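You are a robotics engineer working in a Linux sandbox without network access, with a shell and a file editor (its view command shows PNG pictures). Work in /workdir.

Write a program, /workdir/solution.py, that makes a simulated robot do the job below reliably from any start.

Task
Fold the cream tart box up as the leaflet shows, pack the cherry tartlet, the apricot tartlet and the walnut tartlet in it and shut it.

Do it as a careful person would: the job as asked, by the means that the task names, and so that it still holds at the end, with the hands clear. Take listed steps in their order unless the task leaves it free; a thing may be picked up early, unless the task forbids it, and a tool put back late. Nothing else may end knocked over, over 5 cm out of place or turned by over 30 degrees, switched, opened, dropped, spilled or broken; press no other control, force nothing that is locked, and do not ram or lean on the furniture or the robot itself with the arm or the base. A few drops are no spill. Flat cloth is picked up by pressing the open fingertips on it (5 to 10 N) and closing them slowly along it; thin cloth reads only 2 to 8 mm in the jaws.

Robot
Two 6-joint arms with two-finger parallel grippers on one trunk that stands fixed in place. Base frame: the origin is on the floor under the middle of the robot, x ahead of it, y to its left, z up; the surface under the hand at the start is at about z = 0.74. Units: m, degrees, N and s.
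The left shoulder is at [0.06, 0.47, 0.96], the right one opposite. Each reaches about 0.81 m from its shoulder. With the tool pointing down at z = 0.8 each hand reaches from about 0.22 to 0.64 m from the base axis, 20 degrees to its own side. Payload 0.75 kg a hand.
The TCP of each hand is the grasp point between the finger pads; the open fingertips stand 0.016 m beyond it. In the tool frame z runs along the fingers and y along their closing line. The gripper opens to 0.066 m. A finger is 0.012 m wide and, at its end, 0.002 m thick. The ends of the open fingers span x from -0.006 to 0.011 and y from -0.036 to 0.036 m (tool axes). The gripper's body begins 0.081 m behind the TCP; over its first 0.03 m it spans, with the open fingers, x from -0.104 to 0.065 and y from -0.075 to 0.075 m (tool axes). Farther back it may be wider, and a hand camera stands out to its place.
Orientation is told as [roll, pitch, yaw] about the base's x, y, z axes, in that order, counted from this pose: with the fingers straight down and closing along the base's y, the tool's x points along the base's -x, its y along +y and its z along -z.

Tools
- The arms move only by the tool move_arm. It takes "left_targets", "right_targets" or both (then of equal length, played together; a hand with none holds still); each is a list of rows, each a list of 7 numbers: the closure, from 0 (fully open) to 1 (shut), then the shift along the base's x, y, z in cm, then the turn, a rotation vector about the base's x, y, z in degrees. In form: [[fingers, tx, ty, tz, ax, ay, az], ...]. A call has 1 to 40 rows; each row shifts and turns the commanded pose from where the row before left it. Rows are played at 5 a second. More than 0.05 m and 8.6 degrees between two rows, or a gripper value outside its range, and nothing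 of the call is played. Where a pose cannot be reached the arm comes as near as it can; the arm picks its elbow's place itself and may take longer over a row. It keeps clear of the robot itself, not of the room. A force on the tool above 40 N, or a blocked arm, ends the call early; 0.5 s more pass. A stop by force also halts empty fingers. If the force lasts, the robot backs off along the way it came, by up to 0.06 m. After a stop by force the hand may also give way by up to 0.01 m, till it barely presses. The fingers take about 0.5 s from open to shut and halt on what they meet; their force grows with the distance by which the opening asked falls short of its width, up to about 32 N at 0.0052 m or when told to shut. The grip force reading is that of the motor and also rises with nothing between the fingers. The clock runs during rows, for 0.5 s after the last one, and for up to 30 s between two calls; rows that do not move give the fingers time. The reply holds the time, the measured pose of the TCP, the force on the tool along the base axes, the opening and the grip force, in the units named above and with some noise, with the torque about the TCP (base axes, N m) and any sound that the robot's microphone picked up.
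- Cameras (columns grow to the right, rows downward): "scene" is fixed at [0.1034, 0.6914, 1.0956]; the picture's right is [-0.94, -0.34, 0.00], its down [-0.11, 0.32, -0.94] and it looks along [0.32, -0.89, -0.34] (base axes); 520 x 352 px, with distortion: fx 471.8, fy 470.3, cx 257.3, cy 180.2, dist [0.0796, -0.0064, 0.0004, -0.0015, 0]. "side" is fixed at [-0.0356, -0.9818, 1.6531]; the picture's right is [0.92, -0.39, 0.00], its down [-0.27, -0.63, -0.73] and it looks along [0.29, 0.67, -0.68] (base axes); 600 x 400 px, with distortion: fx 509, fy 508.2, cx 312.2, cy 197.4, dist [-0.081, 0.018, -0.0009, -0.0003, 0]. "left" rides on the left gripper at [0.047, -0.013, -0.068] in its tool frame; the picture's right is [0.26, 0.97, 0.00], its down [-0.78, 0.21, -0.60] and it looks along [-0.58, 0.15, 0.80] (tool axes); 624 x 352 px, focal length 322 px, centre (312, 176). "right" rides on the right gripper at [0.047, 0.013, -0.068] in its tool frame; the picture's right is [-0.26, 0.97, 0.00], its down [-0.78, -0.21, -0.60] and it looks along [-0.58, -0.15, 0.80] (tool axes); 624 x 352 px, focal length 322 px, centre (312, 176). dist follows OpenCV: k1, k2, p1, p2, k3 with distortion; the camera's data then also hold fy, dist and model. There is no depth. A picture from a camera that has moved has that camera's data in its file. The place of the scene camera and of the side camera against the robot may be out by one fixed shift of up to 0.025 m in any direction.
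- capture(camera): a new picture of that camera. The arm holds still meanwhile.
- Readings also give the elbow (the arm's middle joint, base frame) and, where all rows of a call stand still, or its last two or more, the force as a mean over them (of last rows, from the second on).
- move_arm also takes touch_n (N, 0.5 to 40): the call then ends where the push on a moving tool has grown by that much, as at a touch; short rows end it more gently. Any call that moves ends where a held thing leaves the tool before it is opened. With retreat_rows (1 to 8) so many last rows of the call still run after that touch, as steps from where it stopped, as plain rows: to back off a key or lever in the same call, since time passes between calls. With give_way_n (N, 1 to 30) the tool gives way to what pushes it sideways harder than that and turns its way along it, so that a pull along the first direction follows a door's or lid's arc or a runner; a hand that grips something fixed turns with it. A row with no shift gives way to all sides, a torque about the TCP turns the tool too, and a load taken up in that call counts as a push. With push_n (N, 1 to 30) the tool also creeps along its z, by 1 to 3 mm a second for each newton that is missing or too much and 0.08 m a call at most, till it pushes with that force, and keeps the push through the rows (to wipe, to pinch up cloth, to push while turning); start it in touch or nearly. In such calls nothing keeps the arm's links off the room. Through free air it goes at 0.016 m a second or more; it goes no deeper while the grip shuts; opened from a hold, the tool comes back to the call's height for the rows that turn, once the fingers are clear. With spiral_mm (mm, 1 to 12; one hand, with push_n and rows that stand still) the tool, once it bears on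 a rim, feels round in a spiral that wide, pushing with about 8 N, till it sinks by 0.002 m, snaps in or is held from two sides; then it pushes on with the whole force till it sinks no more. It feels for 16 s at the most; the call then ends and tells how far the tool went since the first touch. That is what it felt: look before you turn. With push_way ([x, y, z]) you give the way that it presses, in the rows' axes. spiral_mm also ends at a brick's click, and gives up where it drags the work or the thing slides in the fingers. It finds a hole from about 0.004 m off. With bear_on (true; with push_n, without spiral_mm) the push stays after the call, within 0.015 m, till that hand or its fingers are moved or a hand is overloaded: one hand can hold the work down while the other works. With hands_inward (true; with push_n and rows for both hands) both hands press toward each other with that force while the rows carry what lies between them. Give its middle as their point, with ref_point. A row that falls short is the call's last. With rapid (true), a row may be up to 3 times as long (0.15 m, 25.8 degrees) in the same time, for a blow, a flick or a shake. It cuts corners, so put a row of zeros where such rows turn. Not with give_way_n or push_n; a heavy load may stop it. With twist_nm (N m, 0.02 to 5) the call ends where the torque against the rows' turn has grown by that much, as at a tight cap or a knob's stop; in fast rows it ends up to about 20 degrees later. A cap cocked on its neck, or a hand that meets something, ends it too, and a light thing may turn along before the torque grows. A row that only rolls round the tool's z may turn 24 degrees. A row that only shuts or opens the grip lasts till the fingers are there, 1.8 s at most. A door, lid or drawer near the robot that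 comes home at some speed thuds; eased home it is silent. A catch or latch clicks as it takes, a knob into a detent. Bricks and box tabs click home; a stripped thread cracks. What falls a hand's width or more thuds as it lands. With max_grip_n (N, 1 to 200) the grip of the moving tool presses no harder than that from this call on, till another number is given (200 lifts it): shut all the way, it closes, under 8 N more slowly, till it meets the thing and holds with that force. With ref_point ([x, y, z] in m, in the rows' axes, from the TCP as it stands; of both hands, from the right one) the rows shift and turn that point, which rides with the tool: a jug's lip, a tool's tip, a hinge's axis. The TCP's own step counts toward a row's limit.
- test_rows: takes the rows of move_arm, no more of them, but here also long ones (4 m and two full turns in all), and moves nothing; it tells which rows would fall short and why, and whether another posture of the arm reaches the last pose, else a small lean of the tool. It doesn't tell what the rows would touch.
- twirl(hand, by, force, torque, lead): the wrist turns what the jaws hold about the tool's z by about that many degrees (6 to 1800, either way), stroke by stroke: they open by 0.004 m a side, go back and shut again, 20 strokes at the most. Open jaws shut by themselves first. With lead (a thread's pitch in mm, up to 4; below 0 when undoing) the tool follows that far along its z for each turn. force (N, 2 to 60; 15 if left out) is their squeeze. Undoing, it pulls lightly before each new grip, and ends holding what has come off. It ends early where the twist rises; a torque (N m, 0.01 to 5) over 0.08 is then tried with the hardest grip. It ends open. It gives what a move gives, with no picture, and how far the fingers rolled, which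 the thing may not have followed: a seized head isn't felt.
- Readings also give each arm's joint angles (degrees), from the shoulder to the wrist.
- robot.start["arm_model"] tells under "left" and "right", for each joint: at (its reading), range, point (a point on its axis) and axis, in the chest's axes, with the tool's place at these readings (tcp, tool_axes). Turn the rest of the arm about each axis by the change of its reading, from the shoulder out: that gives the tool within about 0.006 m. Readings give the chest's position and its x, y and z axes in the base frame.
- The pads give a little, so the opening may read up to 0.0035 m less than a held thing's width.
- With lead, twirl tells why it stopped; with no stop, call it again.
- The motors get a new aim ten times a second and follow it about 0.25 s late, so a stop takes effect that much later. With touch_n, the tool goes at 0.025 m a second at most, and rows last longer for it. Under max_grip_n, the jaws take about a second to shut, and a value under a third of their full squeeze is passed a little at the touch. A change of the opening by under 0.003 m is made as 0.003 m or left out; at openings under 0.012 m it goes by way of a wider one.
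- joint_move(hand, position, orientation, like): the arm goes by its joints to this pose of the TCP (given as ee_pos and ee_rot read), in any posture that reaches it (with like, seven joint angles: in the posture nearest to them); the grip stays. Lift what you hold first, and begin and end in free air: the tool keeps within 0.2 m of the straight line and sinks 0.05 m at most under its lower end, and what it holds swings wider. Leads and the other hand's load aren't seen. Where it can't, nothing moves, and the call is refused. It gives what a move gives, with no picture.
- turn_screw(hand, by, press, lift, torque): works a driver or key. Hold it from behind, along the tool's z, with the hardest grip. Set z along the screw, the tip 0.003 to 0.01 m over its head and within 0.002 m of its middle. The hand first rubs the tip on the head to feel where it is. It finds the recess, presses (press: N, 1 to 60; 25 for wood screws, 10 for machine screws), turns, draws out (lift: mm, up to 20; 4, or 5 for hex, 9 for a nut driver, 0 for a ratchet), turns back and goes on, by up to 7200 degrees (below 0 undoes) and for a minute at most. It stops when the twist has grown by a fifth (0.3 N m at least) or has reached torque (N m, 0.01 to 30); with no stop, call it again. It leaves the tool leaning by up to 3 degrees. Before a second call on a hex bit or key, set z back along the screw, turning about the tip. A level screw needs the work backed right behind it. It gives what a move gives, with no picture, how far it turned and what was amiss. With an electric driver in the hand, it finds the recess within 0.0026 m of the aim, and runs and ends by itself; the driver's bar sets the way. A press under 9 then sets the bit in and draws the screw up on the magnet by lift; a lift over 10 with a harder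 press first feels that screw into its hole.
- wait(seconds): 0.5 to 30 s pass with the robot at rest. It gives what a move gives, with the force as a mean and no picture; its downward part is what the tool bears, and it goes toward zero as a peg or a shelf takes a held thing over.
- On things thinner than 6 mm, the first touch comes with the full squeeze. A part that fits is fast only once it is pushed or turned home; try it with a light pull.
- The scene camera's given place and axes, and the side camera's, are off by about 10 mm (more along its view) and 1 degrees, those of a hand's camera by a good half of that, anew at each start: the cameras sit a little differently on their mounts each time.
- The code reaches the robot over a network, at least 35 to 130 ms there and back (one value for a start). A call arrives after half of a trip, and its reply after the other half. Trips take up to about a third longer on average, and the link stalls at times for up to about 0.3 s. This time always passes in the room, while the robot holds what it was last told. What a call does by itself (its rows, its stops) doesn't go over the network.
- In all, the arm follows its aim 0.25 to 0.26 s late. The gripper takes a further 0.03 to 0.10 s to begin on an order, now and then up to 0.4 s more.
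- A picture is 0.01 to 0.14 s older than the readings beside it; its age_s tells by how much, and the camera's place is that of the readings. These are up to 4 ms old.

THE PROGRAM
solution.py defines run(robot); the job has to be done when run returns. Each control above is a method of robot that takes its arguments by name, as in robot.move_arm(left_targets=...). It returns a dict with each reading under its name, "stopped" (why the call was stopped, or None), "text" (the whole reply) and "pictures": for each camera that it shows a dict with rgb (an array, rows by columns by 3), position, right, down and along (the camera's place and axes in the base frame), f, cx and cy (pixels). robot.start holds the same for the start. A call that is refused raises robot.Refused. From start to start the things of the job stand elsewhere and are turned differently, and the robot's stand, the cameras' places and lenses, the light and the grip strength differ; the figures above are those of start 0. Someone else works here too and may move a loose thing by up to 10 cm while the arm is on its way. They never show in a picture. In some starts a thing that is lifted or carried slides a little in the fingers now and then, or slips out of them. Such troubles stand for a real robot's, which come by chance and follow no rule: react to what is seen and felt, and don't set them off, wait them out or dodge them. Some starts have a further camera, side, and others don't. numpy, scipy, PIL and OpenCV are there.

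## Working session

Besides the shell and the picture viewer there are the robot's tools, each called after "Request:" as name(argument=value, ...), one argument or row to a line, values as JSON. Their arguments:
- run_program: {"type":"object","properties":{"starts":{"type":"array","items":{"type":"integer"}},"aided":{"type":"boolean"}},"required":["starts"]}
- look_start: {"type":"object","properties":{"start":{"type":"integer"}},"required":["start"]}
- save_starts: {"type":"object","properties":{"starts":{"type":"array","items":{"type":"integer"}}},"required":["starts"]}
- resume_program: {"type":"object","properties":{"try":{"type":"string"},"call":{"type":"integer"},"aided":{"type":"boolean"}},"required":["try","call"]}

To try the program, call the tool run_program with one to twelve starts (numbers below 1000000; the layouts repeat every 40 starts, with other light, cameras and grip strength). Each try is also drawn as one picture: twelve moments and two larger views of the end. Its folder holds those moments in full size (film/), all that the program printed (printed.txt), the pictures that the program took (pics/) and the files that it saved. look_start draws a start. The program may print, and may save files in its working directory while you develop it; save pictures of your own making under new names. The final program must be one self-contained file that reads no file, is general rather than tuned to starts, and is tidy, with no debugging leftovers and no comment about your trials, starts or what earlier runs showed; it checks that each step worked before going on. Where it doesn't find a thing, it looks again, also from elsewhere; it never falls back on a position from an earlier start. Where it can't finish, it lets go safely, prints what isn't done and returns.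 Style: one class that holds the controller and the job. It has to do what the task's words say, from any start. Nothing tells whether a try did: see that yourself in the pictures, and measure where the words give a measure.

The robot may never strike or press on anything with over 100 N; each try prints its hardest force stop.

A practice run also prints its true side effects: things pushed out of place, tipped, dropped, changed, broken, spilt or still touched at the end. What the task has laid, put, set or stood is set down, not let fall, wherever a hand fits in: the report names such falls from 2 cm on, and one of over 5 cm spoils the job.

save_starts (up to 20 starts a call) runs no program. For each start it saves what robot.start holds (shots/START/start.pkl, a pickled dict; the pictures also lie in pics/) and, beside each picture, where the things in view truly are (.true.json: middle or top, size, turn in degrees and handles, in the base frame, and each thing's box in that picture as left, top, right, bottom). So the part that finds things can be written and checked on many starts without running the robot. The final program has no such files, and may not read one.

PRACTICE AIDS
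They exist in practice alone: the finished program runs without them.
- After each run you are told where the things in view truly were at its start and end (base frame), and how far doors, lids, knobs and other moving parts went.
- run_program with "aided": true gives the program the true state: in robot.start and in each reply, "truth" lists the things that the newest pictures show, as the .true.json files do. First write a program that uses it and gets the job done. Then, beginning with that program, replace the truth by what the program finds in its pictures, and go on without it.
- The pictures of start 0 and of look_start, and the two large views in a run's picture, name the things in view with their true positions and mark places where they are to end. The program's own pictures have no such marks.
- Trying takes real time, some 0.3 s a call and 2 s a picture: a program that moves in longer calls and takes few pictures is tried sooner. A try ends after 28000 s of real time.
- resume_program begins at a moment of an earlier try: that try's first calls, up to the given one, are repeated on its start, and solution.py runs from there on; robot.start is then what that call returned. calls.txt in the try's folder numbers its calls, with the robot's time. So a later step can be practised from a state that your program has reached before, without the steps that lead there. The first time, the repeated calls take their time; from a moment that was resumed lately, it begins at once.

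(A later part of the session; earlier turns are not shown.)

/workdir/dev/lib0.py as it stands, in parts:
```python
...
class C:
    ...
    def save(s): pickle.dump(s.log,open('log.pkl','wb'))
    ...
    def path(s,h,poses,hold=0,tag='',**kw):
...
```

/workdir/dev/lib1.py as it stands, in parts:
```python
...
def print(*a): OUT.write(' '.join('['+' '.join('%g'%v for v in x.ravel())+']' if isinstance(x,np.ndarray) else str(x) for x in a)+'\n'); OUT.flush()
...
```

```bash
cd /workdir; sed -n 330,610p src/g_job.py; cat dev/b3.py dev/s.sh dev/l.sh dev/final.sh
```

```text
    def on_front_wall(self):
        return self.at_front((-3.4, 24), 0, gap=40)

    def take_front_wall(self):
        goal = self.aim(LEFT, self.on_front_wall, 0.055 * Z, 0.1)
        self.go(LEFT, shifted(goal, 0.04 * Z), goal, hold=1, free=True)
        self.grip_card(LEFT, goal, 200)

    def behind_lid(self, place, lean=-45, width=66, force=(0, 0), rows=3):
        return self.astride(self.crease('back wall', 0, X), place, lean, width, 1, None, force, rows)

    def lid_station(self):
        flat = self.state.copy()
        self.state[[PANELS['back wall'].index, PANELS['lid'].index]] = np.radians([42, 12])
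        work = [(LEFT, self.at_front((0, 24), 0, 40)), (RIGHT, self.on_flap(108, 0))]
        work += [(LEFT, self.on_tartlet(self.box_point(*spot), 28, 0)) for spot in SPOTS]
        work += [(RIGHT, self.on_wing(name, angle)) for name in ('far wing', 'near wing') for angle in (0, 75, 150)]
        place = self.station((0.335, -0.07, 0), work)
        self.state = flat
        return place

    def raise_lid(self):
        """Tilt the box by its front wall, slip a finger under the lid and bend the back wall up with it."""
        self.take_front_wall()
        self.carry_box(LEFT, self.lid_station())
        self.go(RIGHT, self.aim(RIGHT, lambda: self.behind_lid((285, 20)), 0.07 * Z), free=True)
        held, crease = self.here(LEFT), self.crease('front wall', 0, X)
        tilt = turn(crease.along, -17)
        tilted = pose(crease.point + tilt @ (held.tip - crease.point) + 0.002 * Z, tilt @ held.axes, rows=5)
        self.go(LEFT, tilted, hold=2)
        self.go(RIGHT, self.behind_lid((238, 16)), hold=1)
        self.move({LEFT: [shifted(held, rows=8, force=-3 * Z)], RIGHT: [self.behind_lid((238, 20), rows=8)]})
        self.let_go(LEFT)
        self.expect('back wall', max(self.angle('back wall'), 4), 2)
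        self.hold_down(LEFT, 0, 30, 25)
        self.expect('back wall', 42, 17)
        self.expect('lid', 12, 6)
        self.go(RIGHT, *[self.behind_lid(polar(236, slope) + polar(2, slope - 90),
                                         np.interp(slope, [30, 90], [-45, -25]),
                                         np.interp(slope, [30, 70], [66, 30]), polar(1, slope + 90))
                         for slope in (15, 30, 50, 70, 85, 100, 108, 116)])
        self.pause(8)
        self.go(RIGHT, self.behind_lid(polar(240, 93), -25, 30), self.behind_lid(polar(240, 70), -35, 30),
                self.behind_lid(polar(240, 50), -40), self.behind_lid(polar(240, 40)), self.behind_lid(polar(290, 40)))
        for name in ('flap', 'far wing', 'near wing'):
            self.expect(name, self.angle(name), 2.5)
        self.survey(RIGHT, 'back wall', 'lid', v=-130)

    def on_wing(self, name, angle):
        crease = self.crease(name, 135, -Y)
        way = crease.plane @ polar(1, angle)
        axes = hand_axes(crease.along + 0.4 * way, way if 'far' in name else -way)
        return pose(crease.point + 0.027 * way, axes, 0.045)

    def on_flap(self, angle, start):
        """The jaws on the flap, bent from `start` to this angle, with the lid drawn down to give the wrist room."""
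        hinge = self.crease('back wall', 0, X)
        goal = self.astride(self.crease('flap', 0, X), polar(20, angle), angle - 90, gap=45)
        lower = turn(hinge.along, np.interp(angle - start, [0, 60], [0, self.lid_slope() - 36]))
        return pose(hinge.point + lower @ (goal.tip - hinge.point), lower @ goal.axes, goal.gap)

    def lid_slope(self):
        return self.angle('back wall') + self.angle('lid')

    def bring_back(self):
        """After trouble, bring the open box back to where its lid is worked on."""
        if self.retrying and self.lid_slope() < 90:
            self.bring_box(self.lid_station(), 0.04)
            self.park(RIGHT)

    def fold_on_lid(self, name):
        self.bring_back()
        if self.retrying and self.lid_slope() < 42:
            self.raise_lid()
        if self.here(LEFT).force[2] > -5:
            self.hold_down(LEFT, 0, 30, 25, height=0.1)
        start, wall = self.angle(name), self.angle('back wall')
        if name == 'flap':
            self.roll_in(name, lambda angle: self.on_flap(angle, start), 108)
            wall = 38 - self.angle('lid')
        else:
            self.roll_in(name, lambda angle: self.on_wing(name, angle), 151)
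            self.expect('flap', self.angle('flap') - 3, 4)
        self.expect('back wall', wall, 5)
        self.expect('lid', self.angle('lid'), 2.8)
        self.survey(RIGHT, name, v=-130)
        if name == 'flap':
            self.lift_off(LEFT, 0.08)
            self.park(RIGHT)

    # ------------------------------------------------------------------ the job: packing and shutting

    def in_box(self, point):
        return np.all(np.abs((point - self.box_point()) @ self.box_axes())[:2] < 0.09)

    def lean_to_reach(self, point):
        """The lean toward its shoulder that the left hand needs at a point on the table."""
        distance = np.linalg.norm((point - self.arms[LEFT].points[1])[:2])
        return np.degrees(np.arcsin(np.clip((distance - REACH + 0.01) / HAND, 0.3, 0.65)))

    def on_tartlet(self, foot, lean=0, gap=OPEN):
        """The left jaws on a tartlet that stands at this point, leaning by so much or as much as reach requires."""
        back = (self.arms[LEFT].points[1] - foot) * (1, 1, 0)
        if np.linalg.norm(back) < 0.48:
            back = Y if self.in_box(foot) else np.r_[polar(1, np.interp(foot[0], (0.23, 0.31), (25, 90))), 0]
        back = unit(back)
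        up, aside = polar(1, max(lean, self.lean_to_reach(foot)))
        return pose(foot + 0.005 * Z, hand_axes(aside * back + up * Z, -back), gap)

    def find_tartlet(self):
        """Bring the left hand over a tartlet that is not yet in the box, and return the tartlet's middle."""
        for x, y in ((0.42, 0.2), (0.3, 0.24), (0.56, 0.2), (0.42, 0.02), (0.42, 0.36)):
            self.look_at(LEFT, np.array([x, y, TABLE]), X, 0.32, reach=0)
            for middle in sorted(self.tartlets_in_view(), key=self.lean_to_reach, reverse=True):
                for _ in range(3 * (not self.in_box(middle))):
                    goal = self.on_tartlet(middle)
                    self.travel(LEFT, shifted(goal, 0.065 * Z + 0.03 * goal.axes[:, 0]), 0.07)
                    self.look(LEFT)
                    near = sorted(self.tartlets_in_view(), key=lambda point: np.linalg.norm(point - middle))
                    if not near or self.in_box(near[0]):
                        break
                    if np.linalg.norm(near[0] - middle) < 0.012:
                        return near[0]
                    middle = near[0]
        raise RuntimeError('no tartlet is to be seen outside the box')

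    def count_tartlets(self):
        self.survey(LEFT, v=10)
        self.packed = [middle for middle in self.tartlets_in_view() if self.in_box(middle)]

    def carry_tartlet(self, foot, lean):
        self.travel(LEFT, shifted(self.on_tartlet(foot, lean, 0), 0.072 * Z), 0.08)
        if not self.holds_tartlet():
            raise RuntimeError('the tartlet is not in the hand')

    def holds_tartlet(self):
        return self.arms[LEFT].closure > 0.9 and self.gap(LEFT) > 0.03

    def set_down(self, foot, lean):
        goal = self.on_tartlet(foot, lean, 0)
        self.come_down(LEFT, goal)
        self.go(LEFT, shifted(goal, rows=3), hold=1)
        self.go(LEFT, shifted(goal, gap=0.06), hold=2)
        self.go(LEFT, shifted(goal, 0.08 * Z, 3, gap=0.06), free=True, max_grip_n=200)

    def pack_tartlet(self):
        """Lift a tartlet lightly by its case and set it on a free spot in the box; in trouble, put it back."""
        self.bring_back()
        spot = max(SPOTS, key=lambda spot: min(
            [0.05] + [np.linalg.norm(self.box_point(*spot) - middle) for middle in self.packed]))
        middle = self.find_tartlet()
        lean = max(self.lean_to_reach(middle), self.lean_to_reach(self.box_point(*spot)))
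        goal = self.on_tartlet(middle, lean)
        self.come_down(LEFT, goal, 0.025)
        self.go(LEFT, shifted(goal, rows=3), hold=1)
        self.go(LEFT, shifted(goal, gap=0), hold=7, max_grip_n=5)
        try:
            self.carry_tartlet(self.box_point(*spot), lean)
            if not self.look(LEFT):
                raise RuntimeError('the box is not as it was')
            self.set_down(self.box_point(*spot), lean)
        finally:
            if self.holds_tartlet():
                self.carry_tartlet(middle, lean)
                self.set_down(middle, lean)
        self.count_tartlets()

    def shut_lid(self):
        """Push the lid over against one hand, tuck the flap in against the other, and press the lid home."""
        def across(place, lean, gap, force=(0, 0)):
            crease = self.crease('back wall', 0, X)
            axes = hand_axes(crease.plane @ polar(1, 90 + lean), crease.out)
            return pose(crease.point + crease.plane @ place * MM, axes, gap, crease.plane @ force, 4)

        def pushing(wall, lid, clear=0, push=1.5, up=135):
            outward, lean = polar(1, wall + lid - 90), np.clip(wall + lid - 105, -62, -50) if up > 0 else -38
            return across(polar(50, wall) + polar(up, wall + lid) + (4 + clear) * outward, lean, 0.05, -push * outward)

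        def on_lid(length, slope):
            return np.array([-183.2, 50]) + polar(length, slope)

        def tucking(slope, flap, down, push=0, clear=0):
            corner = on_lid(172.4, slope)
            low = corner + polar(down, slope - flap) + polar(2, slope - flap + 90)
            lean = slope - np.degrees(np.arcsin((2.5 + (corner - low) @ polar(1, slope + 90)) / 42))
            force = polar(push, slope - flap - 90) + (0, -2 * (push > 0))
            return self.at_front(low + (0.3 * clear, clear), lean, 42, 1, force=force, rows=5)

        self.bring_back()
        self.go(LEFT, self.aim(LEFT, lambda: self.at_front((25, 60), -45), 0.03 * Z, 0.1),
                self.at_front((12, 42), -45), hold=1, free=True, max_grip_n=200)
        self.go(LEFT, self.at_front((3.5, 42), -45), hold=1)
        wall, lid = self.angle('back wall'), self.angle('lid')
        self.travel(RIGHT, pushing(wall, lid, 25, 0, 215), self.headroom())
        self.expect('back wall', 65, 12)
        self.expect('lid', 55, 16)
        self.go(RIGHT, pushing(wall, lid, 25, 0, 140), hold=1)
        stages = (40, 13), (55, 15), (72, 20), (88, 27), (90, 38), (90, 48), (90, 58)
        way = [pushing(*bends) for bends in stages if sum(bends) > wall + lid]
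        if lid > 30:    # the wings would catch on the ears unless the back wall is stood up first
            way = [pushing(wall, lid, 25, 0, 0), pushing(wall, 0, 12, 0, -8), pushing((wall + 90) / 2, 0, up=-8),
                   pushing(90, 0, up=-8), pushing(90, lid / 2, up=1), pushing(90, min(lid, 60), up=20)]
        self.go(RIGHT, *way, pushing(90, 66))
        self.go(LEFT, self.at_front((50, 70), -45), self.at_front((45, 130), -35, 42), tucking(24, 62, 32, clear=12),
                hold=1, free=True)
        self.go(LEFT, tucking(23, 62, 32), hold=1)
        self.go(RIGHT, across((-90, 125), -50, OPEN), across((25, 80), -35, OPEN), across((12, 28), -35, OPEN),
                hold=1, free=True)
        self.go(RIGHT, across((4, 28), -35, OPEN), hold=1)
        self.expect('flap', 70, 10)
        for values in ((20, 80, 30, 1), (18, 95, 28, 2), (16, 103, 27, 2.5), (12, 101, 23, 2.5), (8, 97, 17, 3)):
            self.go(LEFT, tucking(*values))
        for slope, width, press in ((7, 42, 3), (5, 66, 4), (2, 66, 6), (0, 66, 7)):
            place = on_lid(138, slope) + polar(2.5, slope + 90)
            self.go(LEFT, self.at_front(place, -8, width, -1, force=(0, -press), rows=4))
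        self.pause(8)
        self.lift_off(LEFT, 0.1)
        self.go(RIGHT, across((40, 60), -35, OPEN), free=True)
        for name in ('back wall', 'lid', 'flap', 'far wing', 'near wing', 'far back ear', 'near back ear'):
            self.expect(name, 90, 1.5)
        self.park(LEFT)
        if not self.look_at(RIGHT, self.box_point(0, 30, 50), Y, 0.09, 0.3) or self.view.fit.share < 0.75:
            raise RuntimeError('the box does not look shut')

    def persist(self, what, done, attempt, *arguments):
        """Try a step till it is seen to be done."""
        for number in range(TRIES):
            if done():
                return
            self.retrying, self.worked = number > 0, set()
            try:
                attempt(*arguments)
            except (RuntimeError, self.robot.Refused) as trouble:
                print('While trying to %s: %s.' % (what, trouble))
                self.withdraw()
                self.loosen()
                self.survey(RIGHT, *self.worked)
                self.packed = [middle for middle in self.tartlets_in_view() if self.in_box(middle)]
                self.park(RIGHT)
        if not done():
            raise RuntimeError('could not ' + what)

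    def steps(self):
        """The steps in their order: what each is, how it is seen to be done, and how it is tried."""
        def bent(degrees, *names, join=min):
            return lambda: join(map(self.angle, names)) > degrees

        for side in ('far', 'near'):
            yield 'raise the %s side' % side, bent(70, side + ' side'), self.fold_side, side
        for side in ('far', 'near'):
            ears = side + ' front ear', side + ' back ear'
            yield 'turn the %s ears in' % side, bent(EAR_IN, *ears), self.fold_ears, side
        yield 'raise the front wall', bent(20, 'front wall'), self.start_front_wall
        yield 'crease the wall top', bent(35, 'wall top', 'inner wall', join=sum), self.crease_wall_top
        yield 'roll the inner wall over', bent(75, 'front wall', 'inner wall'), self.roll_front_wall
        yield 'lock the tabs', self.is_locked, self.press_tabs
        yield 'raise the lid', bent(30, 'back wall'), self.raise_lid
        for name, degrees in (('far wing', 82), ('near wing', 82), ('flap', 50)):
            yield 'fold the %s in' % name, bent(degrees, name), self.fold_on_lid, name
        for count in (1, 2, 3):
            yield 'pack tartlet %d' % count, lambda count=count: len(self.packed) >= count, self.pack_tartlet
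        yield 'shut the lid', bent(174, 'back wall', 'lid', join=sum), self.shut_lid

    def work(self):
        """Do the job. Where that fails, let go and say what is left to do."""
        steps = list(self.steps())
        try:
            self.get_bearings()
            while steps:
                self.persist(*steps[0])
                steps.pop(0)
            print('The box is folded, packed and shut.')
        except (RuntimeError, self.robot.Refused) as trouble:
            print('Stopped: %s. Not done: %s.' % (trouble, '; '.join(step[0] for step in steps)))
        self.withdraw()
import sys,base64,glob,zlib
# b3.py 'python statements using c' [RUN:CALL]
s=''.join(open(f).read() for f in sorted(glob.glob('/workdir/src/[a-g]*.py')))+open('/workdir/dev/h3.py').read()
st='None'
if len(sys.argv)>2:
    r,n=sys.argv[2].split(':'); r=r.replace('/','_start') if '/' in r else r+'_*'; f=(glob.glob(f'/workdir/runs/{r}/state{n}.pkl')+glob.glob(f'/workdir/data/{r}/state{n}.pkl'))[0]
    st="__import__('zlib').decompress(__import__('base64').b64decode(%r))"%base64.b64encode(zlib.compress(open(f,'rb').read())).decode()
body=open(sys.argv[1]).read() if sys.argv[1].endswith('.py') else '@guard\ndef run(c):\n    global TRIES\n    '+sys.argv[1]+'\n'
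open('/workdir/solution.py','w').write(s+f'STATE={st}\n'+body)
compile(open('/workdir/solution.py').read(),'s','exec')
# s.sh RUN: troubles of each start of a run
sh /workdir/dev/keep.sh $1
for r in /workdir/runs/$1_*; do echo "== $(basename $r) $(grep -o '^S[0-9]* @[0-9]*' $r/out.txt | sed 's/S[0-9]* @//' | tr '\n' ' ')"; grep -v '^S[0-9]* @' $r/out.txt | grep -v 'click, click\|held thing left' | sed 's/stopped in row//; s/the held thing left the tool.*/LEFT/; s/While trying to/>/; s/^\(END.\{12\}\).*\(LID=[0-9]*\).*/\1 \2/' | cut -c1-${2:-130}; done
# l.sh RUN START FROM TO
awk -v a=$3 -v b=$4 '{n=$1; if($1=="!") n=$2; if(n+0>0) c=n+0; if(c>=a && c<=b) print}' /workdir/runs/$1_start$2/full.txt | grep -v ' travel ' | cut -c1-170
cd /workdir; (cat src/a_head.py src/b_class.py; echo; cat src/[c-h]*.py) > solution.py; python3 -m py_compile solution.py; wc -l solution.py
```

```bash
cd /workdir; cat dev/h3.py; cat dev/keep.sh; cat dev/ed.py; sed -n 165,240p runs/106_start250/calls.txt | cut -c1-220; ls runs/106_start250/pics | grep png | tr '\n' ' '
```

```text
import pickle,traceback,copy
OUT=open('out.txt','w'); FULL=open('full.txt','w')
def fmt(x): return '['+' '.join('%g'%(round(v,3)+0) for v in x.ravel())+']' if isinstance(x,np.ndarray) else str(x)
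def note(*a): FULL.write(' '.join(fmt(x) for x in a)+'\n'); FULL.flush()
def print(*a): note(*a); OUT.write(' '.join(fmt(x) for x in a)+'\n'); OUT.flush()
NAMES={n:n.replace('far','left').replace('near','right').replace('wing','lid wing').replace('flap','lid flap') for n in PANELS if n!='base'}
SHORT={n:''.join(w[0] for w in n.split()) for n in NAMES}; SHORT.update({'front wall':'FW','wall top':'WT','inner wall':'IW','back wall':'BW','lid':'LID','flap':'FL'})
class Dev(Packer):
    def __init__(s,robot,state=None):
        s.n=0; s.T={}; s.shown={}; s.stage=0
        if state: s.worked=set(); s.__dict__.update(pickle.loads(state)); s.robot=robot
        else: Packer.__init__(s,robot)
        s.looks=[]; s.take(robot.start)
    def take(s,L):
        for t in L.get('truth',[]): s.T[t['name'].replace('cream tart box ','') if t['name']!='lid' else 'otherlid']=dict(t,n=s.n)
    def call(s,name,**kw):
        L=Packer.call(s,name,**kw); s.n+=1; s.take(L)
        if name=='capture': s.pic={k:dict(v,rgb=np.array(v['rgb'])) for k,v in L['pictures'].items()}
        if L.get('stopped') or L.get('heard') or 'out of reach' in L['text']: print('  !',s.n,(L.get('stopped') or '')[:90],L.get('heard') or '',[l[:200] for l in L['text'].split('\n') if 'out of reach' in l] or '')
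        return L
    def mark(s):
        d={k:v for k,v in s.__dict__.items() if k not in('robot','looks','view','pic')}; d['last']={k:v for k,v in s.last.items() if k not in('pictures','truth')}
        pickle.dump(d,open(f'state{s.n}.pkl','wb'))
    def truth(s):
        T=s.T; x=np.zeros(17)
        if 'cream tart box' not in T: return s.state[:17].copy()
        b=T['cream tart box']; y0=b['yaw']%360-180
        if 'front wall' in T and 'back wall' in T:
            d=np.array(T['front wall']['pivot'])-T['back wall']['pivot']; y=np.degrees(np.arctan2(-d[0],d[1]))
            if abs(y-y0)<0.8: y0=(y+y0)/2
        x[:3]=*b['centre'][:2],np.radians(y0)
        for n,t in NAMES.items():
            if t in T: x[PANELS[n].index]=np.radians(T[t]['now'])
        return x
    def brief(s):
        t=s.truth(); e=s.state[:17]-t
        return fmt((t[:3]*[1e3,1e3,57.3]).round())+' err'+fmt((e[:3]*[1e3,1e3,57.3]).round())+' '+' '.join('%s=%.0f'%(SHORT[n],57.3*t[PANELS[n].index])+('(%+.0f)'%(57.3*e[PANELS[n].index]) if abs(e[PANELS[n].index])>0.05 else '') for n in NAMES if abs(e[PANELS[n].index])>0.05 or abs(t[PANELS[n].index]-getattr(s,'t0',0*t)[PANELS[n].index])>0.04)
    def move(s,ways,**kw):
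        try: Packer.move(s,ways,**kw)
        finally:
            st=[f.name for f in traceback.extract_stack() if f.name not in('go','move')]
            for h in ways: s.rep(h,st[-1])
    def rep(s,h,tag=''):
        L=s.last; o,B=s.box_point(),s.box_axes(); p,R=s.true_pose(h); w=s.arms[h].aim or pose(p,R); t=s.truth()
        A={SHORT[n]:57.3*t[PANELS[n].index] for n in NAMES}; ch={k:v for k,v in A.items() if abs(v-s.shown.get(k,0))>1.5}; s.shown.update(ch)
        note(s.n,tag[:9],h[0],(1000*B.T@(p-o)).round(0),'e',(1000*B.T@(p-w.tip)).round(0),'F',(B.T@L[h+'_contact_force']).round(0),'g',round(1000*s.gap(h),1),'|',np.r_[1e3*(B.T[:2,:2]@(t[:2]-o[:2])),57.3*(t[2]-s.state[2])].round(0),s.T.get('cream tart box',{}).get('tilt') or '',' '.join('%s=%.0f'%kv for kv in ch.items()),'OF%.0f'%OF if (OF:=np.linalg.norm(L[(LEFT if h==RIGHT else RIGHT)+'_contact_force']))>30 else '')
    def look(s,h,reach=0.0):
        pre=dict(state=s.state.copy(),doubt=s.doubt.copy()); ok=Packer.look(s,h,reach); f=s.view.fit; t=s.truth(); e=f.state[:17]-t
        s.looks.append(dict(pre,n=s.n,h=h,reach=reach,ok=ok,post=f.state.copy(),truth=t,stage=s.stage,T={k:v for k,v in s.T.items() if 'tartlet' in k or 'tray' in k},last={**{k:v for k,v in s.last.items() if k!='truth'},'pictures':s.pic}))
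        (note if ok else print)(s.n,'LOOK',h[0],'' if ok else 'BAD','%d/%d'%(f.found.sum(),f.sought.sum()),(e[:3]*[1e3,1e3,57.3]).round(1),' '.join('%s%+.0f~%.0f'%(SHORT[n],57.3*e[PANELS[n].index],s.spread(n)) for n in NAMES if abs(e[PANELS[n].index])>0.035))
        return ok
    def save(s):
        pickle.dump(dict(looks=s.looks,arms=s.arms,mounts=s.mounts,clearance=s.clearance,tint=s.card_tint,state=s.state),open('looks.pkl','wb')); s.mark()
    def job(s,upto=99):
        if s.clearance is None: s.get_bearings()
        for k,st in enumerate(s.steps()):
            if k<s.stage: continue
            s.stage=k; s.mark(); print('S%d'%k,'@%d'%s.n,'t%.0f'%s.last['clock'],s.brief()); s.t0=s.truth()
            if k>=upto: return
            s.persist(*st)
        s.withdraw(); print('END @%d'%s.n,'t%.0f'%s.last['clock'],s.brief())
def guard(f):
    def run(robot):
        c=Dev(robot,STATE)
        try: f(c)
        except RuntimeError as e: print('GAVE UP',c.n,e,c.brief())
        except Exception: print(traceback.format_exc()[-700:])
        c.save()
    return run
for r in /workdir/runs/$1_*; do mkdir -p /workdir/data/$(basename $r); cp $r/*.pkl $r/*.txt /workdir/data/$(basename $r)/; done
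import re,glob
def find(a):
    fs=[f for f in glob.glob('/workdir/src/*.py') if a in open(f).read()]
    assert len(fs)==1,(fs,a); return fs[0]
def sub(a,b,n=1):
    f=find(a); s=open(f).read(); assert n==0 or s.count(a)==n,(s.count(a),a); open(f,'w').write(s.replace(a,b))
def method(name,text):
    f=find('\n    def %s('%name); s=open(f).read(); a=s.index('\n    def %s('%name)+1
    m=re.search(r'\n\n(    def |    @|    # ---|\S)',s[a:]); b=a+m.start()+1 if m else len(s)
    text=text.strip('\n')
    open(f,'w').write(s[:a]+text+'\n'+s[b:] if text else s[:a-1]+s[b:])
165 418.1 s move_arm
166 419.8 s move_arm
167 423.6 s move_arm
168 429.0 s move_arm
169 429.1 s capture
170 437.3 s move_arm
171 437.3 s capture
172 439.5 s move_arm
173 443.1 s move_arm
174 444.5 s move_arm
175 446.9 s move_arm
176 450.7 s move_arm
177 459.3 s wait
178 461.5 s move_arm
179 463.6 s move_arm
180 468.2 s move_arm
181 468.3 s capture
182 473.1 s move_arm
183 473.1 s capture
184 474.4 s move_arm
185 476.1 s move_arm
186 478.0 s move_arm
187 479.0 s move_arm
188 481.2 s move_arm
189 483.4 s move_arm
190 487.0 s move_arm
191 489.9 s move_arm
192 493.4 s move_arm
193 493.4 s capture
194 497.0 s move_arm
195 499.7 s move_arm
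196 499.8 s capture
197 501.0 s move_arm
198 502.8 s move_arm
199 503.8 s move_arm
200 505.2 s move_arm
201 508.6 s move_arm
202 508.6 s capture
203 510.2 s move_arm
204 511.6 s move_arm
205 513.0 s move_arm
206 516.8 s move_arm
207 517.8 s move_arm
208 519.1 s move_arm
209 524.3 s move_arm
210 525.9 s move_arm
211 527.4 s move_arm
212 536.0 s wait
213 539.7 s move_arm
214 541.9 s move_arm
215 544.3 s move_arm
216 548.7 s move_arm
217 551.7 s move_arm
218 555.1 s move_arm
219 555.1 s capture
220 559.4 s move_arm
221 563.7 s move_arm
222 563.8 s capture
223 569.5 s move_arm
224 572.9 s move_arm
225 572.9 s capture
226 576.5 s move_arm
227 580.8 s move_arm
228 580.9 s capture
229 584.3 s move_arm
230 585.7 s move_arm
231 587.1 s move_arm
232 588.4 s move_arm
233 590.2 s move_arm
234 592.2 s move_arm
235 592.3 s capture
236 595.6 s move_arm
237 597.0 s move_arm
238 598.4 s move_arm
239 599.8 s move_arm
240 601.5 s move_arm
000_left.png 000_right.png 000_scene.png 000_side.png 004_right.png 006_right.png 009_right.png 011_right.png 015_left.png 018_left.png 020_left.png 024_right.png 031_right.png 033_right.png 057_right.png 067_right.png 071_right.png 083_right.png 086_right.png 108_right.png 116_right.png 120_right.png 131_right.png 133_left.png 139_right.png 149_right.png 160_right.png 162_left.png 167_right.png 176_right.png 187_right.png 190_right.png 196_left.png 208_left.png 211_left.png 222_right.png 224_right.png 235_right.png 238_right.png 244_left.png 263_right.png 266_left.png 270_right.png 273_left.png 280_left.png 288_left.png 295_right.png 300_left.png 311_right.png 314_left.png 321_left.png 329_left.png 337_right.png 342_left.png 352_right.png 355_left.png 362_left.png 370_left.png 377_right.png 383_left.png 395_right.png 398_left.png 405_left.png 412_left.png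 420_right.png 425_left.png 433_right.png 436_left.png 444_left.png 451_left.png 458_right.png 463_left.png 474_right.png 477_left.png 484_left.png 492_left.png 500_right.png 505_left.png 511_right.png 514_right.png 521_right.png 524_left.png 532_right.png 
```

```bash
cd /workdir; python3 dev/b3.py 'TRIES=3; c.job(8)'; tail -5 solution.py
```

```text
STATE=None
@guard
def run(c):
    global TRIES
    TRIES=3; c.job(8)
```

Request:
run_program(
  starts=[250],
  aided=true,
)

```text
start 250: the program ran to its end; ended at 623 s after 265 calls; force stops 3, the hardest at 48 N; side effects: none; picture: runs/107_start250/film.png
truly, at the start (base frame, m): cream tart box middle [0.294, -0.063, 0.741], turned -166.0 degrees; cherry tartlet middle [0.354, 0.398, 0.754], turned -171.0 degrees; cream tart box inside top [0.294, -0.064, 0.743], turned -166.0 degrees; apricot tartlet middle [0.362, 0.316, 0.754], turned -131.0 degrees; walnut tartlet middle [0.371, 0.235, 0.754], turned -91.0 degrees; cream tart box front wall middle [0.266, 0.051, 0.741], turned to -0.0 degrees (shut 90.0, open 0.0); cream tart box wall top middle [0.26, 0.079, 0.741], turned to -0.0 degrees (shut 90.0, open 0.0); cream tart box inner wall middle [0.253, 0.106, 0.741], turned to 0.0 degrees (shut 90.0, open 0.0); cream tart box left front ear middle [0.385, 0.08, 0.741], turned to -0.0 degrees (shut 90.0, open 0.0); cream tart box left side middle [0.413, -0.034, 0.741], turned to 0.0 degrees (shut 90.0, open 0.0); cream tart box right front ear middle [0.147, 0.023, 0.741], turned to -0.0 degrees (shut 90.0, open 0.0); cream tart box right side middle [0.174, -0.091, 0.741], turned to 0.0 degrees (shut 90.0, open 0.0); cream tart box back wall middle [0.321, -0.176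, 0.741], turned to -0.0 degrees (shut 90.0, open 0.0); cream tart box left back ear middle [0.44, -0.147, 0.741], turned to 0.0 degrees (shut 90.0, open 0.0); cream tart box right back ear middle [0.202, -0.204, 0.741], turned to 0.0 degrees (shut 90.0, open 0.0); black baking tray middle [0.362, 0.316, 0.746], turned -171.0 degrees
truly, at the end (base frame, m): cream tart box middle [0.316, -0.117, 0.741], turned -178.0 degrees; cherry tartlet middle [0.354, 0.398, 0.754], turned -171.0 degrees; cream tart box inside top [0.316, -0.119, 0.743], turned -178.0 degrees; apricot tartlet middle [0.362, 0.316, 0.754], turned -131.0 degrees; walnut tartlet middle [0.371, 0.235, 0.754], turned -91.0 degrees; cream tart box wall top middle [0.313, -0.028, 0.792], turned to 82.4 degrees (shut 90.0, open 0.0); cream tart box front wall middle [0.312, -0.025, 0.767], turned to 89.5 degrees (shut 90.0, open 0.0); cream tart box inner wall middle [0.313, -0.032, 0.768], turned to 96.7 degrees (shut 90.0, open 0.0); cream tart box right back ear middle [0.25, -0.209, 0.767], turned to 86.8 degrees (shut 90.0, open 0.0); cream tart box left front ear middle [0.381, -0.026, 0.767], turned to 89.6 degrees (shut 90.0, open 0.0); cream tart box right front ear middle [0.244, -0.031, 0.767], turned to 89.6 degrees (shut 90.0, open 0.0); cream tart box left back ear middle [0.39, -0.205, 0.767], turned to 84.1 degrees (shut 90.0, open 0.0); cream tart box lid middle [0.326, -0.345, 0.741], turned to -0.0 degrees (shut 90.0, open 0.0); cream tart box back wall middle [0.321, -0.234, 0.741], turned to 0.0 degrees (shut 90.0, open 0.0); cream tart box right lid wing middle [0.214, -0.353, 0.742], turned to 0.2 degrees (shut 90.0, open 0.0); cream tart box left lid wing middle [0.438, -0.344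, 0.742], turned to 0.7 degrees (shut 90.0, open 0.0)
truly, parts that move: cream tart box front wall turns from 90 (shut) to 0 (open) degrees: -0 at the start, -1.7 to 89.9 on the way, 89.5 at the end; cream tart box wall top turns from 90 (shut) to 0 (open) degrees: -0 at the start, -0.1 to 104.8 on the way, 82.4 at the end; cream tart box inner wall turns from 90 (shut) to 0 (open) degrees: 0 at the start, 0 to 108.8 on the way, 96.7 at the end; cream tart box left front ear turns from 90 (shut) to 0 (open) degrees: -0 at the start, -3.7 to 143.1 on the way, 89.6 at the end; cream tart box left side turns from 90 (shut) to 0 (open) degrees: 0 at the start, 0 to 137 on the way, 88.8 at the end; cream tart box right front ear turns from 90 (shut) to 0 (open) degrees: -0 at the start, -1.7 to 146.1 on the way, 89.6 at the end; cream tart box right side turns from 90 (shut) to 0 (open) degrees: 0 at the start, 0 to 135.6 on the way, 88.8 at the end; cream tart box back wall turns from 90 (shut) to 0 (open) degrees: -0 at the start, -1.5 to 3.4 on the way, 0 at the end
```

```bash
cd /workdir; sh dev/s.sh 107; grep -n LOOK runs/107_start250/full.txt | cut -c1-120 | head -70
```

```text
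== 107_start250 17 84 124 151 175 194 206 265 265 
> raise the far side: the ear slipped from the fingertips.
> raise the near side: the near side is caught aslant in the jaws.
  ! 211  4 (right hand): the force on the tool passed its limit at 44 N (the reading  
> roll the inner wall over:  4 (right hand): the force on the tool passed its limit at 44 N (the readings are from after the stop)
  ! 224  4 (right hand): the force on the tool passed its limit at 48 N (the reading  
> roll the inner wall over:  4 (right hand): the force on the tool passed its limit at 48 N (the readings are from after the stop)
  ! 245  2 (right hand): the force on the tool passed its limit at 47 N (the reading  
3:3 LOOK r  146/147 [8.9 -16 -4.6] 
5:5 LOOK r  97/102 [6.5 -13.5 -2.2] 
7:7 LOOK r  141/170 [10.6 -8.9 -2] 
9:9 LOOK r  53/54 [10.1 -8.3 -1.9] 
12:12 LOOK l  262/304 [4.8 -0.1 -1.1] 
14:14 LOOK l  278/357 [1.4 -0.2 -1.1] 
16:16 LOOK l  177/239 [1.9 0.6 -0.9] 
20:19 LOOK r  133/137 [1.8 0.8 -0.9] 
26:25 LOOK r  170/208 [4.1 -1.7 -1] 
28:27 LOOK r  57/61 [3.7 -1.2 -0.6] 
45:44 LOOK r  151/196 [3.7 -2.9 -0.4] 
48:47 LOOK r  120/133 [3.3 -1.6 -0.5] 
54:53 LOOK r  163/203 [3.4 -1.7 -0.4] 
56:55 LOOK r  60/63 [3.1 -1.3 -0.3] 
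74:75 LOOK r  101/112 [2.2 0.8 -0.4] 
82:84 LOOK r  175/179 [1 -2.6 -0.5] 
85:86 LOOK r  52/56 [1.3 -0.5 -0.9] 
102:105 LOOK r  74/81 [1.1 -1.7 0] ns+3~1
109:112 LOOK r  165/172 [-0.8 -3.1 -0.7] 
112:115 LOOK r  68/68 [0.1 -2.3 -0.7] 
120:124 LOOK r  156/168 [0.1 -2.7 -0.6] 
123:126 LOOK l  77/106 [0.1 -3.6 -0.6] 
131:134 LOOK r  59/59 [-1.4 -3.8 -0.6] 
138:142 LOOK r  41/42 [-0.3 -1.8 -0.8] 
146:151 LOOK r  161/166 [-0.7 -3.8 -0.7] 
149:153 LOOK l  51/66 [-0.5 -3.9 -0.9] 
154:158 LOOK r  38/38 [-0.7 -2.6 -1] 
161:166 LOOK r  65/67 [-4.1 -5.5 -1] 
169:175 LOOK r  197/203 [-1.2 -3.3 -0.9] 
173:178 LOOK r  65/68 [-0.3 -2.5 -0.8] 
178:183 LOOK l  46/79 [-0.2 -3.2 -1.3] 
188:194 LOOK l  242/292 [1.7 -3.2 -0.8] 
191:196 LOOK l  72/96 [1.3 -3.8 -0.9] 
201:206 LOOK r  119/128 [3.5 -3.6 -0.6] FW+3~2 WT-2~2
204:208 LOOK r  52/53 [2.4 -2.2 -0.6] FW+2~1
215:218 LOOK r  217/226 [2.4 -1.6 -0.8] 
218:221 LOOK r  54/55 [1.6 -1.7 -0.7] 
227:229 LOOK r  219/228 [1.6 -0.7 -0.7] 
230:232 LOOK r  53/54 [0.7 -1 -0.6] 
237:239 LOOK l  88/120 [1.1 -3.2 -0.8] FW+2~0
262:265 LOOK l  202/230 [1.1 -4 -0.6] ffe-3~3 nfe-3~3
```

```bash
cd /workdir; sh dev/l.sh 107 250 194 265
```

```text
194 LOOK l  242/292 [1.7 -3.2 -0.8] 
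S5 @194 t460 [316 -115 2] err[2 -3 -1] FW=34
196 LOOK l  72/96 [1.3 -3.8 -0.9] 
197 crease_wa l [46 147 57] e [1 -1 2] F [-4 3 2] g 43.8 | [-1 4 1]   
199 crease_wa r [-4 119 28] e [1 -1 0] F [-3 -3 3] g 0.0 | [-1 4 1]   
200 crease_wa r [-2 127 11] e [3 1 7] F [-5 -10 33] g 0.0 | [0 5 1]  FW=0 WT=22 IW=13 
200 crease_wa l [46 155 32] e [1 3 -1] F [1 3 -4] g 44.4 | [0 5 1]   OF35
201 crease_wa l [46 117 47] e [1 -1 0] F [-3 8 3] g 44.1 | [0 5 1]  WT=101 IW=11 OF34
203 crease_wa l [44 168 68] e [-1 0 -1] F [3 -4 -5] g 43.8 | [0 6 1]  WT=61 IW=1 OF32
204 lift_off r [-5 125 75] e [0 0 1] F [0 -2 -3] g 0.0 | [-1 4 1]  FW=10 
206 LOOK r  119/128 [3.5 -3.6 -0.6] FW+3~2 WT-2~2
S6 @206 t501 [316 -115 2] err[3 -4 -1] FW=10(+3) WT=61
208 LOOK r  52/53 [2.4 -2.2 -0.6] FW+2~1
209 hold_down r [1 -32 83] e [1 0 -1] F [0 0 2] g 0.0 | [-2 2 1]   
210 come_down r [1 -31 13] e [1 1 -1] F [-3 -3 3] g 0.0 | [-2 2 1]   
  ! 211 stopped in row 4 (right hand): the force on the tool passed its limit at 44 N (the reading  
212 hold_down r [5 -26 13] e [0 0 0] F [0 0 2] g 0.0 | [0 5 1]   
While trying to roll the inner wall over: stopped in row 4 (right hand): the force on the tool passed its limit at 44 N (the readings are from after the stop); the comman
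213 withdraw l [44 204 109] e [-1 2 -3] F [3 -3 -3] g 60.0 | [0 5 1]   
214 withdraw r [1 -55 60] e [-3 -3 -5] F [3 2 -3] g 15.9 | [0 2 1]   
218 LOOK r  217/226 [2.4 -1.6 -0.8] 
221 LOOK r  54/55 [1.6 -1.7 -0.7] 
222 hold_down r [1 -32 84] e [1 0 0] F [0 1 3] g 0.0 | [-2 2 1]   
223 come_down r [1 -32 13] e [1 0 -1] F [-3 -2 3] g 0.0 | [-2 2 1]   
  ! 224 stopped in row 4 (right hand): the force on the tool passed its limit at 48 N (the reading  
225 hold_down r [4 -28 13] e [0 0 0] F [-1 1 2] g 0.0 | [-1 4 1]   
While trying to roll the inner wall over: stopped in row 4 (right hand): the force on the tool passed its limit at 48 N (the readings are from after the stop); the comman
226 withdraw r [1 -58 61] e [-3 -5 -5] F [3 2 -2] g 15.9 | [-1 0 1]   
229 LOOK r  219/228 [1.6 -0.7 -0.7] 
232 LOOK r  53/54 [0.7 -1 -0.6] 
233 hold_down r [1 -33 84] e [1 -1 0] F [1 0 2] g 0.0 | [-1 1 1]   
234 come_down r [2 -31 14] e [2 1 0] F [-2 -1 4] g 0.0 | [-1 1 1]   
235 settle r [1 -33 13] e [1 -1 -1] F [4 2 -4] g 0.0 | [-1 1 1]   
236 settle r [-2 -33 13] e [-2 -1 -1] F [2 2 -3] g 0.0 | [-1 1 1]   
237 hold_down r [2 -29 10] e [2 3 6] F [-7 -7 37] g 0.0 | [0 3 1]   
239 LOOK l  88/120 [1.1 -3.2 -0.8] FW+2~0
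240 roll_fron l [0 139 41] e [0 0 1] F [-3 3 2] g 66.0 | [-1 3 1]   OF38
241 roll_fron l [1 129 24] e [1 0 -1] F [-2 3 4] g 66.0 | [-1 3 1]   OF37
242 roll_fron l [2 108 25] e [2 -1 -1] F [-2 4 2] g 66.0 | [-1 3 1]  FW=13 OF38
243 roll_fron l [-1 77 67] e [-1 0 -2] F [-2 8 3] g 66.0 | [0 3 1]  FW=84 WT=58 fs=79 ffe=92 nfe=92 OF37
  ! 244 stopped in row 14 (left hand): the held thing left the tool; the commanded pose is now the  
  ! 245 stopped in row 2 (right hand): the force on the tool passed its limit at 47 N (the reading  
  ! 246 stopped in row 11 (left hand): the held thing left the tool; the commanded pose is now the  
248 roll_fron l [2 78 18] e [2 -1 0] F [-3 5 4] g 33.9 | [0 3 1]  FW=88 WT=97 IW=44 fs=90 ffe=90 ns=90 nfe=90 
250 roll_fron l [0 82 19] e [0 -5 3] F [-2 5 4] g 19.2 | [-2 2 2]  IW=64 
251 lock_wall l [-1 83 25] e [-1 -3 4] F [-4 6 1] g 19.2 | [-2 4 1] 2 WT=95 BW=2 
252 lock_wall l [0 84 26] e [0 -2 0] F [1 -4 -6] g 18.6 | [-2 5 1] 2 WT=92 IW=69 
253 lock_wall l [0 85 31] e [0 -1 0] F [4 -10 -5] g 17.4 | [-2 5 1] 3 WT=87 IW=76 BW=3 
254 lock_wall l [-1 87 21] e [-1 -1 2] F [-3 3 6] g 17.4 | [-2 6 2]  BW=0 
255 lock_wall l [2 80 13] e [2 -1 3] F [-3 4 3] g 27.9 | [-1 4 1]  WT=91 IW=64 
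256 lock_wall l [1 84 14] e [1 -4 5] F [-3 5 4] g 19.2 | [-1 4 2]  WT=86 IW=79 
257 lock_wall l [1 90 21] e [1 4 -1] F [5 -9 -3] g 9.3 | [-1 6 1] 3 FW=90 WT=70 IW=109 BW=3 fs=88 fbe=84 ns=88 
258 lock_wall l [1 91 17] e [1 3 -3] F [4 -9 -3] g 8.1 | [-2 6 1] 1 WT=73 IW=107 BW=1 
  ! 259  click, click 
259 lock_wall l [2 84 11] e [2 -1 1] F [-2 2 1] g 19.2 | [-1 4 1]  WT=81 IW=99 
260 lock_wall l [0 88 10] e [0 0 1] F [-4 7 2] g 8.1 | [-2 3 1]  WT=83 
261 lock_wall l [-1 91 70] e [-1 3 -2] F [1 -1 -3] g 30.3 | [-2 3 1]  IW=97 
262 lift_off r [-3 -31 103] e [-2 0 -1] F [0 0 -2] g 0.0 | [-5 1 1]   
265 LOOK l  202/230 [1.1 -4 -0.6] ffe-3~3 nfe-3~3
S7 @265 t623 [316 -117 2] err[1 -4 -1] FW=90 WT=82 IW=97 fs=89 ffe=90 ns=89 nfe=90
S8 @265 t623 [316 -117 2] err[1 -4 -1] 
```

```bash
cd /workdir; cat > dev/pm.py <<'E'
import sys,glob,os
from PIL import Image,ImageDraw
d='/workdir/runs/%s_start%s'%(sys.argv[1],sys.argv[2]); a,b=int(sys.argv[3]),int(sys.argv[4])
caps=[l.split() for l in open(d+'/calls.txt') if 'capture' in l]
pics=[p for p in sorted(glob.glob(d+'/pics/*.png')) if not os.path.basename(p).startswith('000')]
print(len(caps),len(pics))
sel=[(c,p) for c,p in zip(caps,pics) if a<=int(c[0])<=b]
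w,h=468,264; n=4
M=Image.new('RGB',(w*n,h*((len(sel)+n-1)//n)))
for i,(c,p) in enumerate(sel):
    im=Image.open(p).convert('RGB').resize((w,h)); ImageDraw.Draw(im).text((4,4),'%s t%s %s'%(c[0],c[1],os.path.basename(p)),fill=(255,0,0)); M.paste(im,(i%n*w,i//n*h))
M.save('/tmp/pm.png')
E
python3 dev/pm.py 106 250 190 305; sed -n 240,275p runs/106_start250/calls.txt | tr '\n' ';'
grep -h " hold_down " data/*/full.txt | awk '{gsub(/[\[\]]/," "); if ($6<20) print $3, $6, $10, $14}' | python3 -c "
import sys,numpy as np
R=[l.split() for l in sys.stdin]
for h in 'lr':
    a=np.array([[float(x) for x in r[1:]] for r in R if r[0]==h]); print(h,len(a),np.percentile(a[:,1],[1,5,25,50,75,95,99]),np.percentile(a[:,2],[1,5,25,50,75,95,99]), np.polyfit(a[:,1],a[:,2],1))
"
```

```text
79 79
240 601.5 s move_arm;241 603.5 s move_arm;242 603.6 s capture;243 607.1 s move_arm;244 608.5 s move_arm;245 609.8 s move_arm;246 611.2 s move_arm;247 613.0 s move_arm;248 615.6 s move_arm;249 615.7 s capture;250 616.9 s move_arm;251 618.7 s move_arm;252 620.1 s move_arm;253 624.2 s move_arm;254 624.3 s capture;255 626.0 s move_arm;256 626.8 s move_arm;257 627.8 s move_arm;258 630.0 s move_arm;259 630.8 s move_arm;260 631.8 s move_arm;261 636.0 s move_arm;262 639.4 s move_arm;263 642.8 s move_arm;264 642.9 s capture;265 646.7 s move_arm;266 650.3 s move_arm;267 650.3 s capture;268 653.8 s move_arm;269 655.2 s move_arm;270 656.6 s move_arm;271 658.0 s move_arm;272 659.8 s move_arm;273 661.7 s move_arm;274 661.8 s capture;275 665.3 s move_arm;l 192 [-3.  -3.  -2.  -1.5 -1.   0.   0. ] [12.   14.   15.   17.   18.   19.   20.09] [ 0.03712528 16.54546462]
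r 77 [-2.   -2.   -2.   -1.   -1.    0.    1.44] [ 2.  17.  21.  22.  25.  27.4 33.2] [ 0.71693548 23.30403226]
```

View /tmp/pm.png

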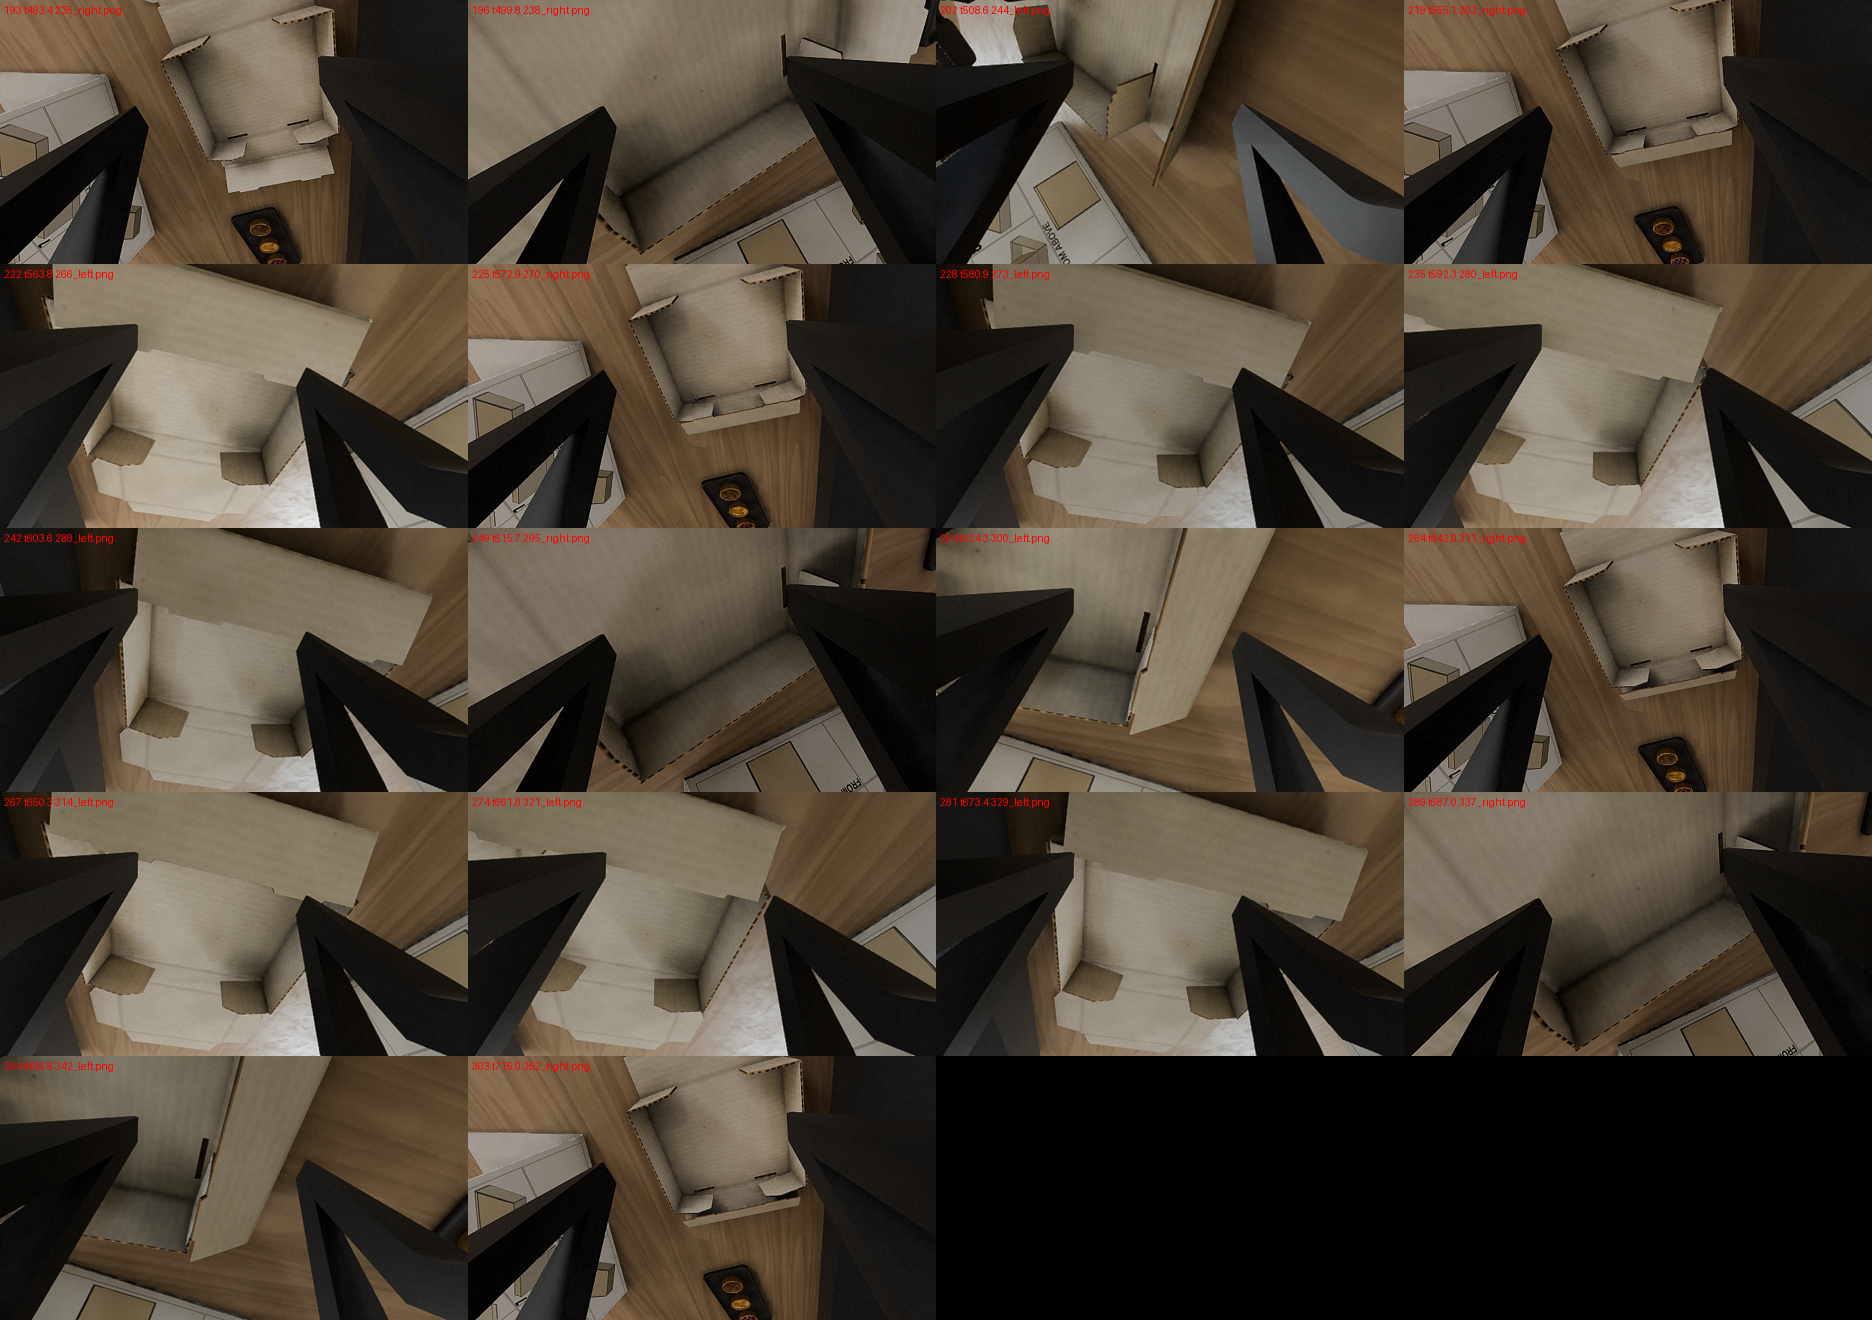

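```bash
cd /workdir; cat dev/refit.py | head -60; cat dev/an17.py | head -50; ls data | wc -l; ls data/*/looks.pkl | wc -l; du -sh data runs; df -h . | tail -1; nproc
```

```text
# refit.py RUN/START[:a-b] ... : refit each look from its logged prior, print those that are off
exec(open('/workdir/dev/off.py').read())
for a in sys.argv[1:]:
    r,_,ns=a.partition(':'); c,K=load(r); t0=time.time()
    for k in K:
        if ns and not any(int(x.split('-')[0])<=k['n']<=int(x.split('-')[-1]) for x in ns.split(',')): continue
        ok=replay(c,k); f=c.view.fit; e=(f.state[:17]-k['truth'])*np.r_[1e3,1e3,[57.3]*15]; sd=57.3*np.sqrt(np.diag(f.doubt))
        if ns or not ok or f.share<0.85 or np.abs(e[3:]).max()>4: print(r,k['n'],k['h'][0],ok,'%d/%d'%(f.found.sum(),f.sought.sum()),e[:3].round(),' '.join('%s%+.0f~%.0f'%(n,v,s) for n,v,s in zip(SH,e[3:],sd[3:]) if abs(v)>2.5))
    print(r,'%.0f s'%(time.time()-t0))
import pickle,glob,numpy as np,sys
for r in sys.argv[1:]:
  for f in sorted(glob.glob(f'/workdir/data/{r}_*/looks.pkl')):
    K=pickle.load(open(f,'rb'))['looks']; P={}; out=[]
    for k in K:
        for n,t in k['T'].items():
            c=np.array(t['centre'])
            if n in P and np.linalg.norm(c-P[n])>0.004 and not (np.abs(c[:2]-k['truth'][:2]).max()<0.09): out.append((k['n'],n[:6],round(1e3*np.linalg.norm(c-P[n]))))
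            P[n]=c
        j=np.linalg.norm((k['state']-k['post'])[:2])
        if k['n']>3 and j>0.025 and k['ok']: out.append((k['n'],'box',round(1e3*j)))
    if out: print(f.split('/')[3].replace('_start','/'),*out)
101
61
2.5G	data
4.2G	runs
/dev/vda        252G  8.3G   73G  11% /
2
```

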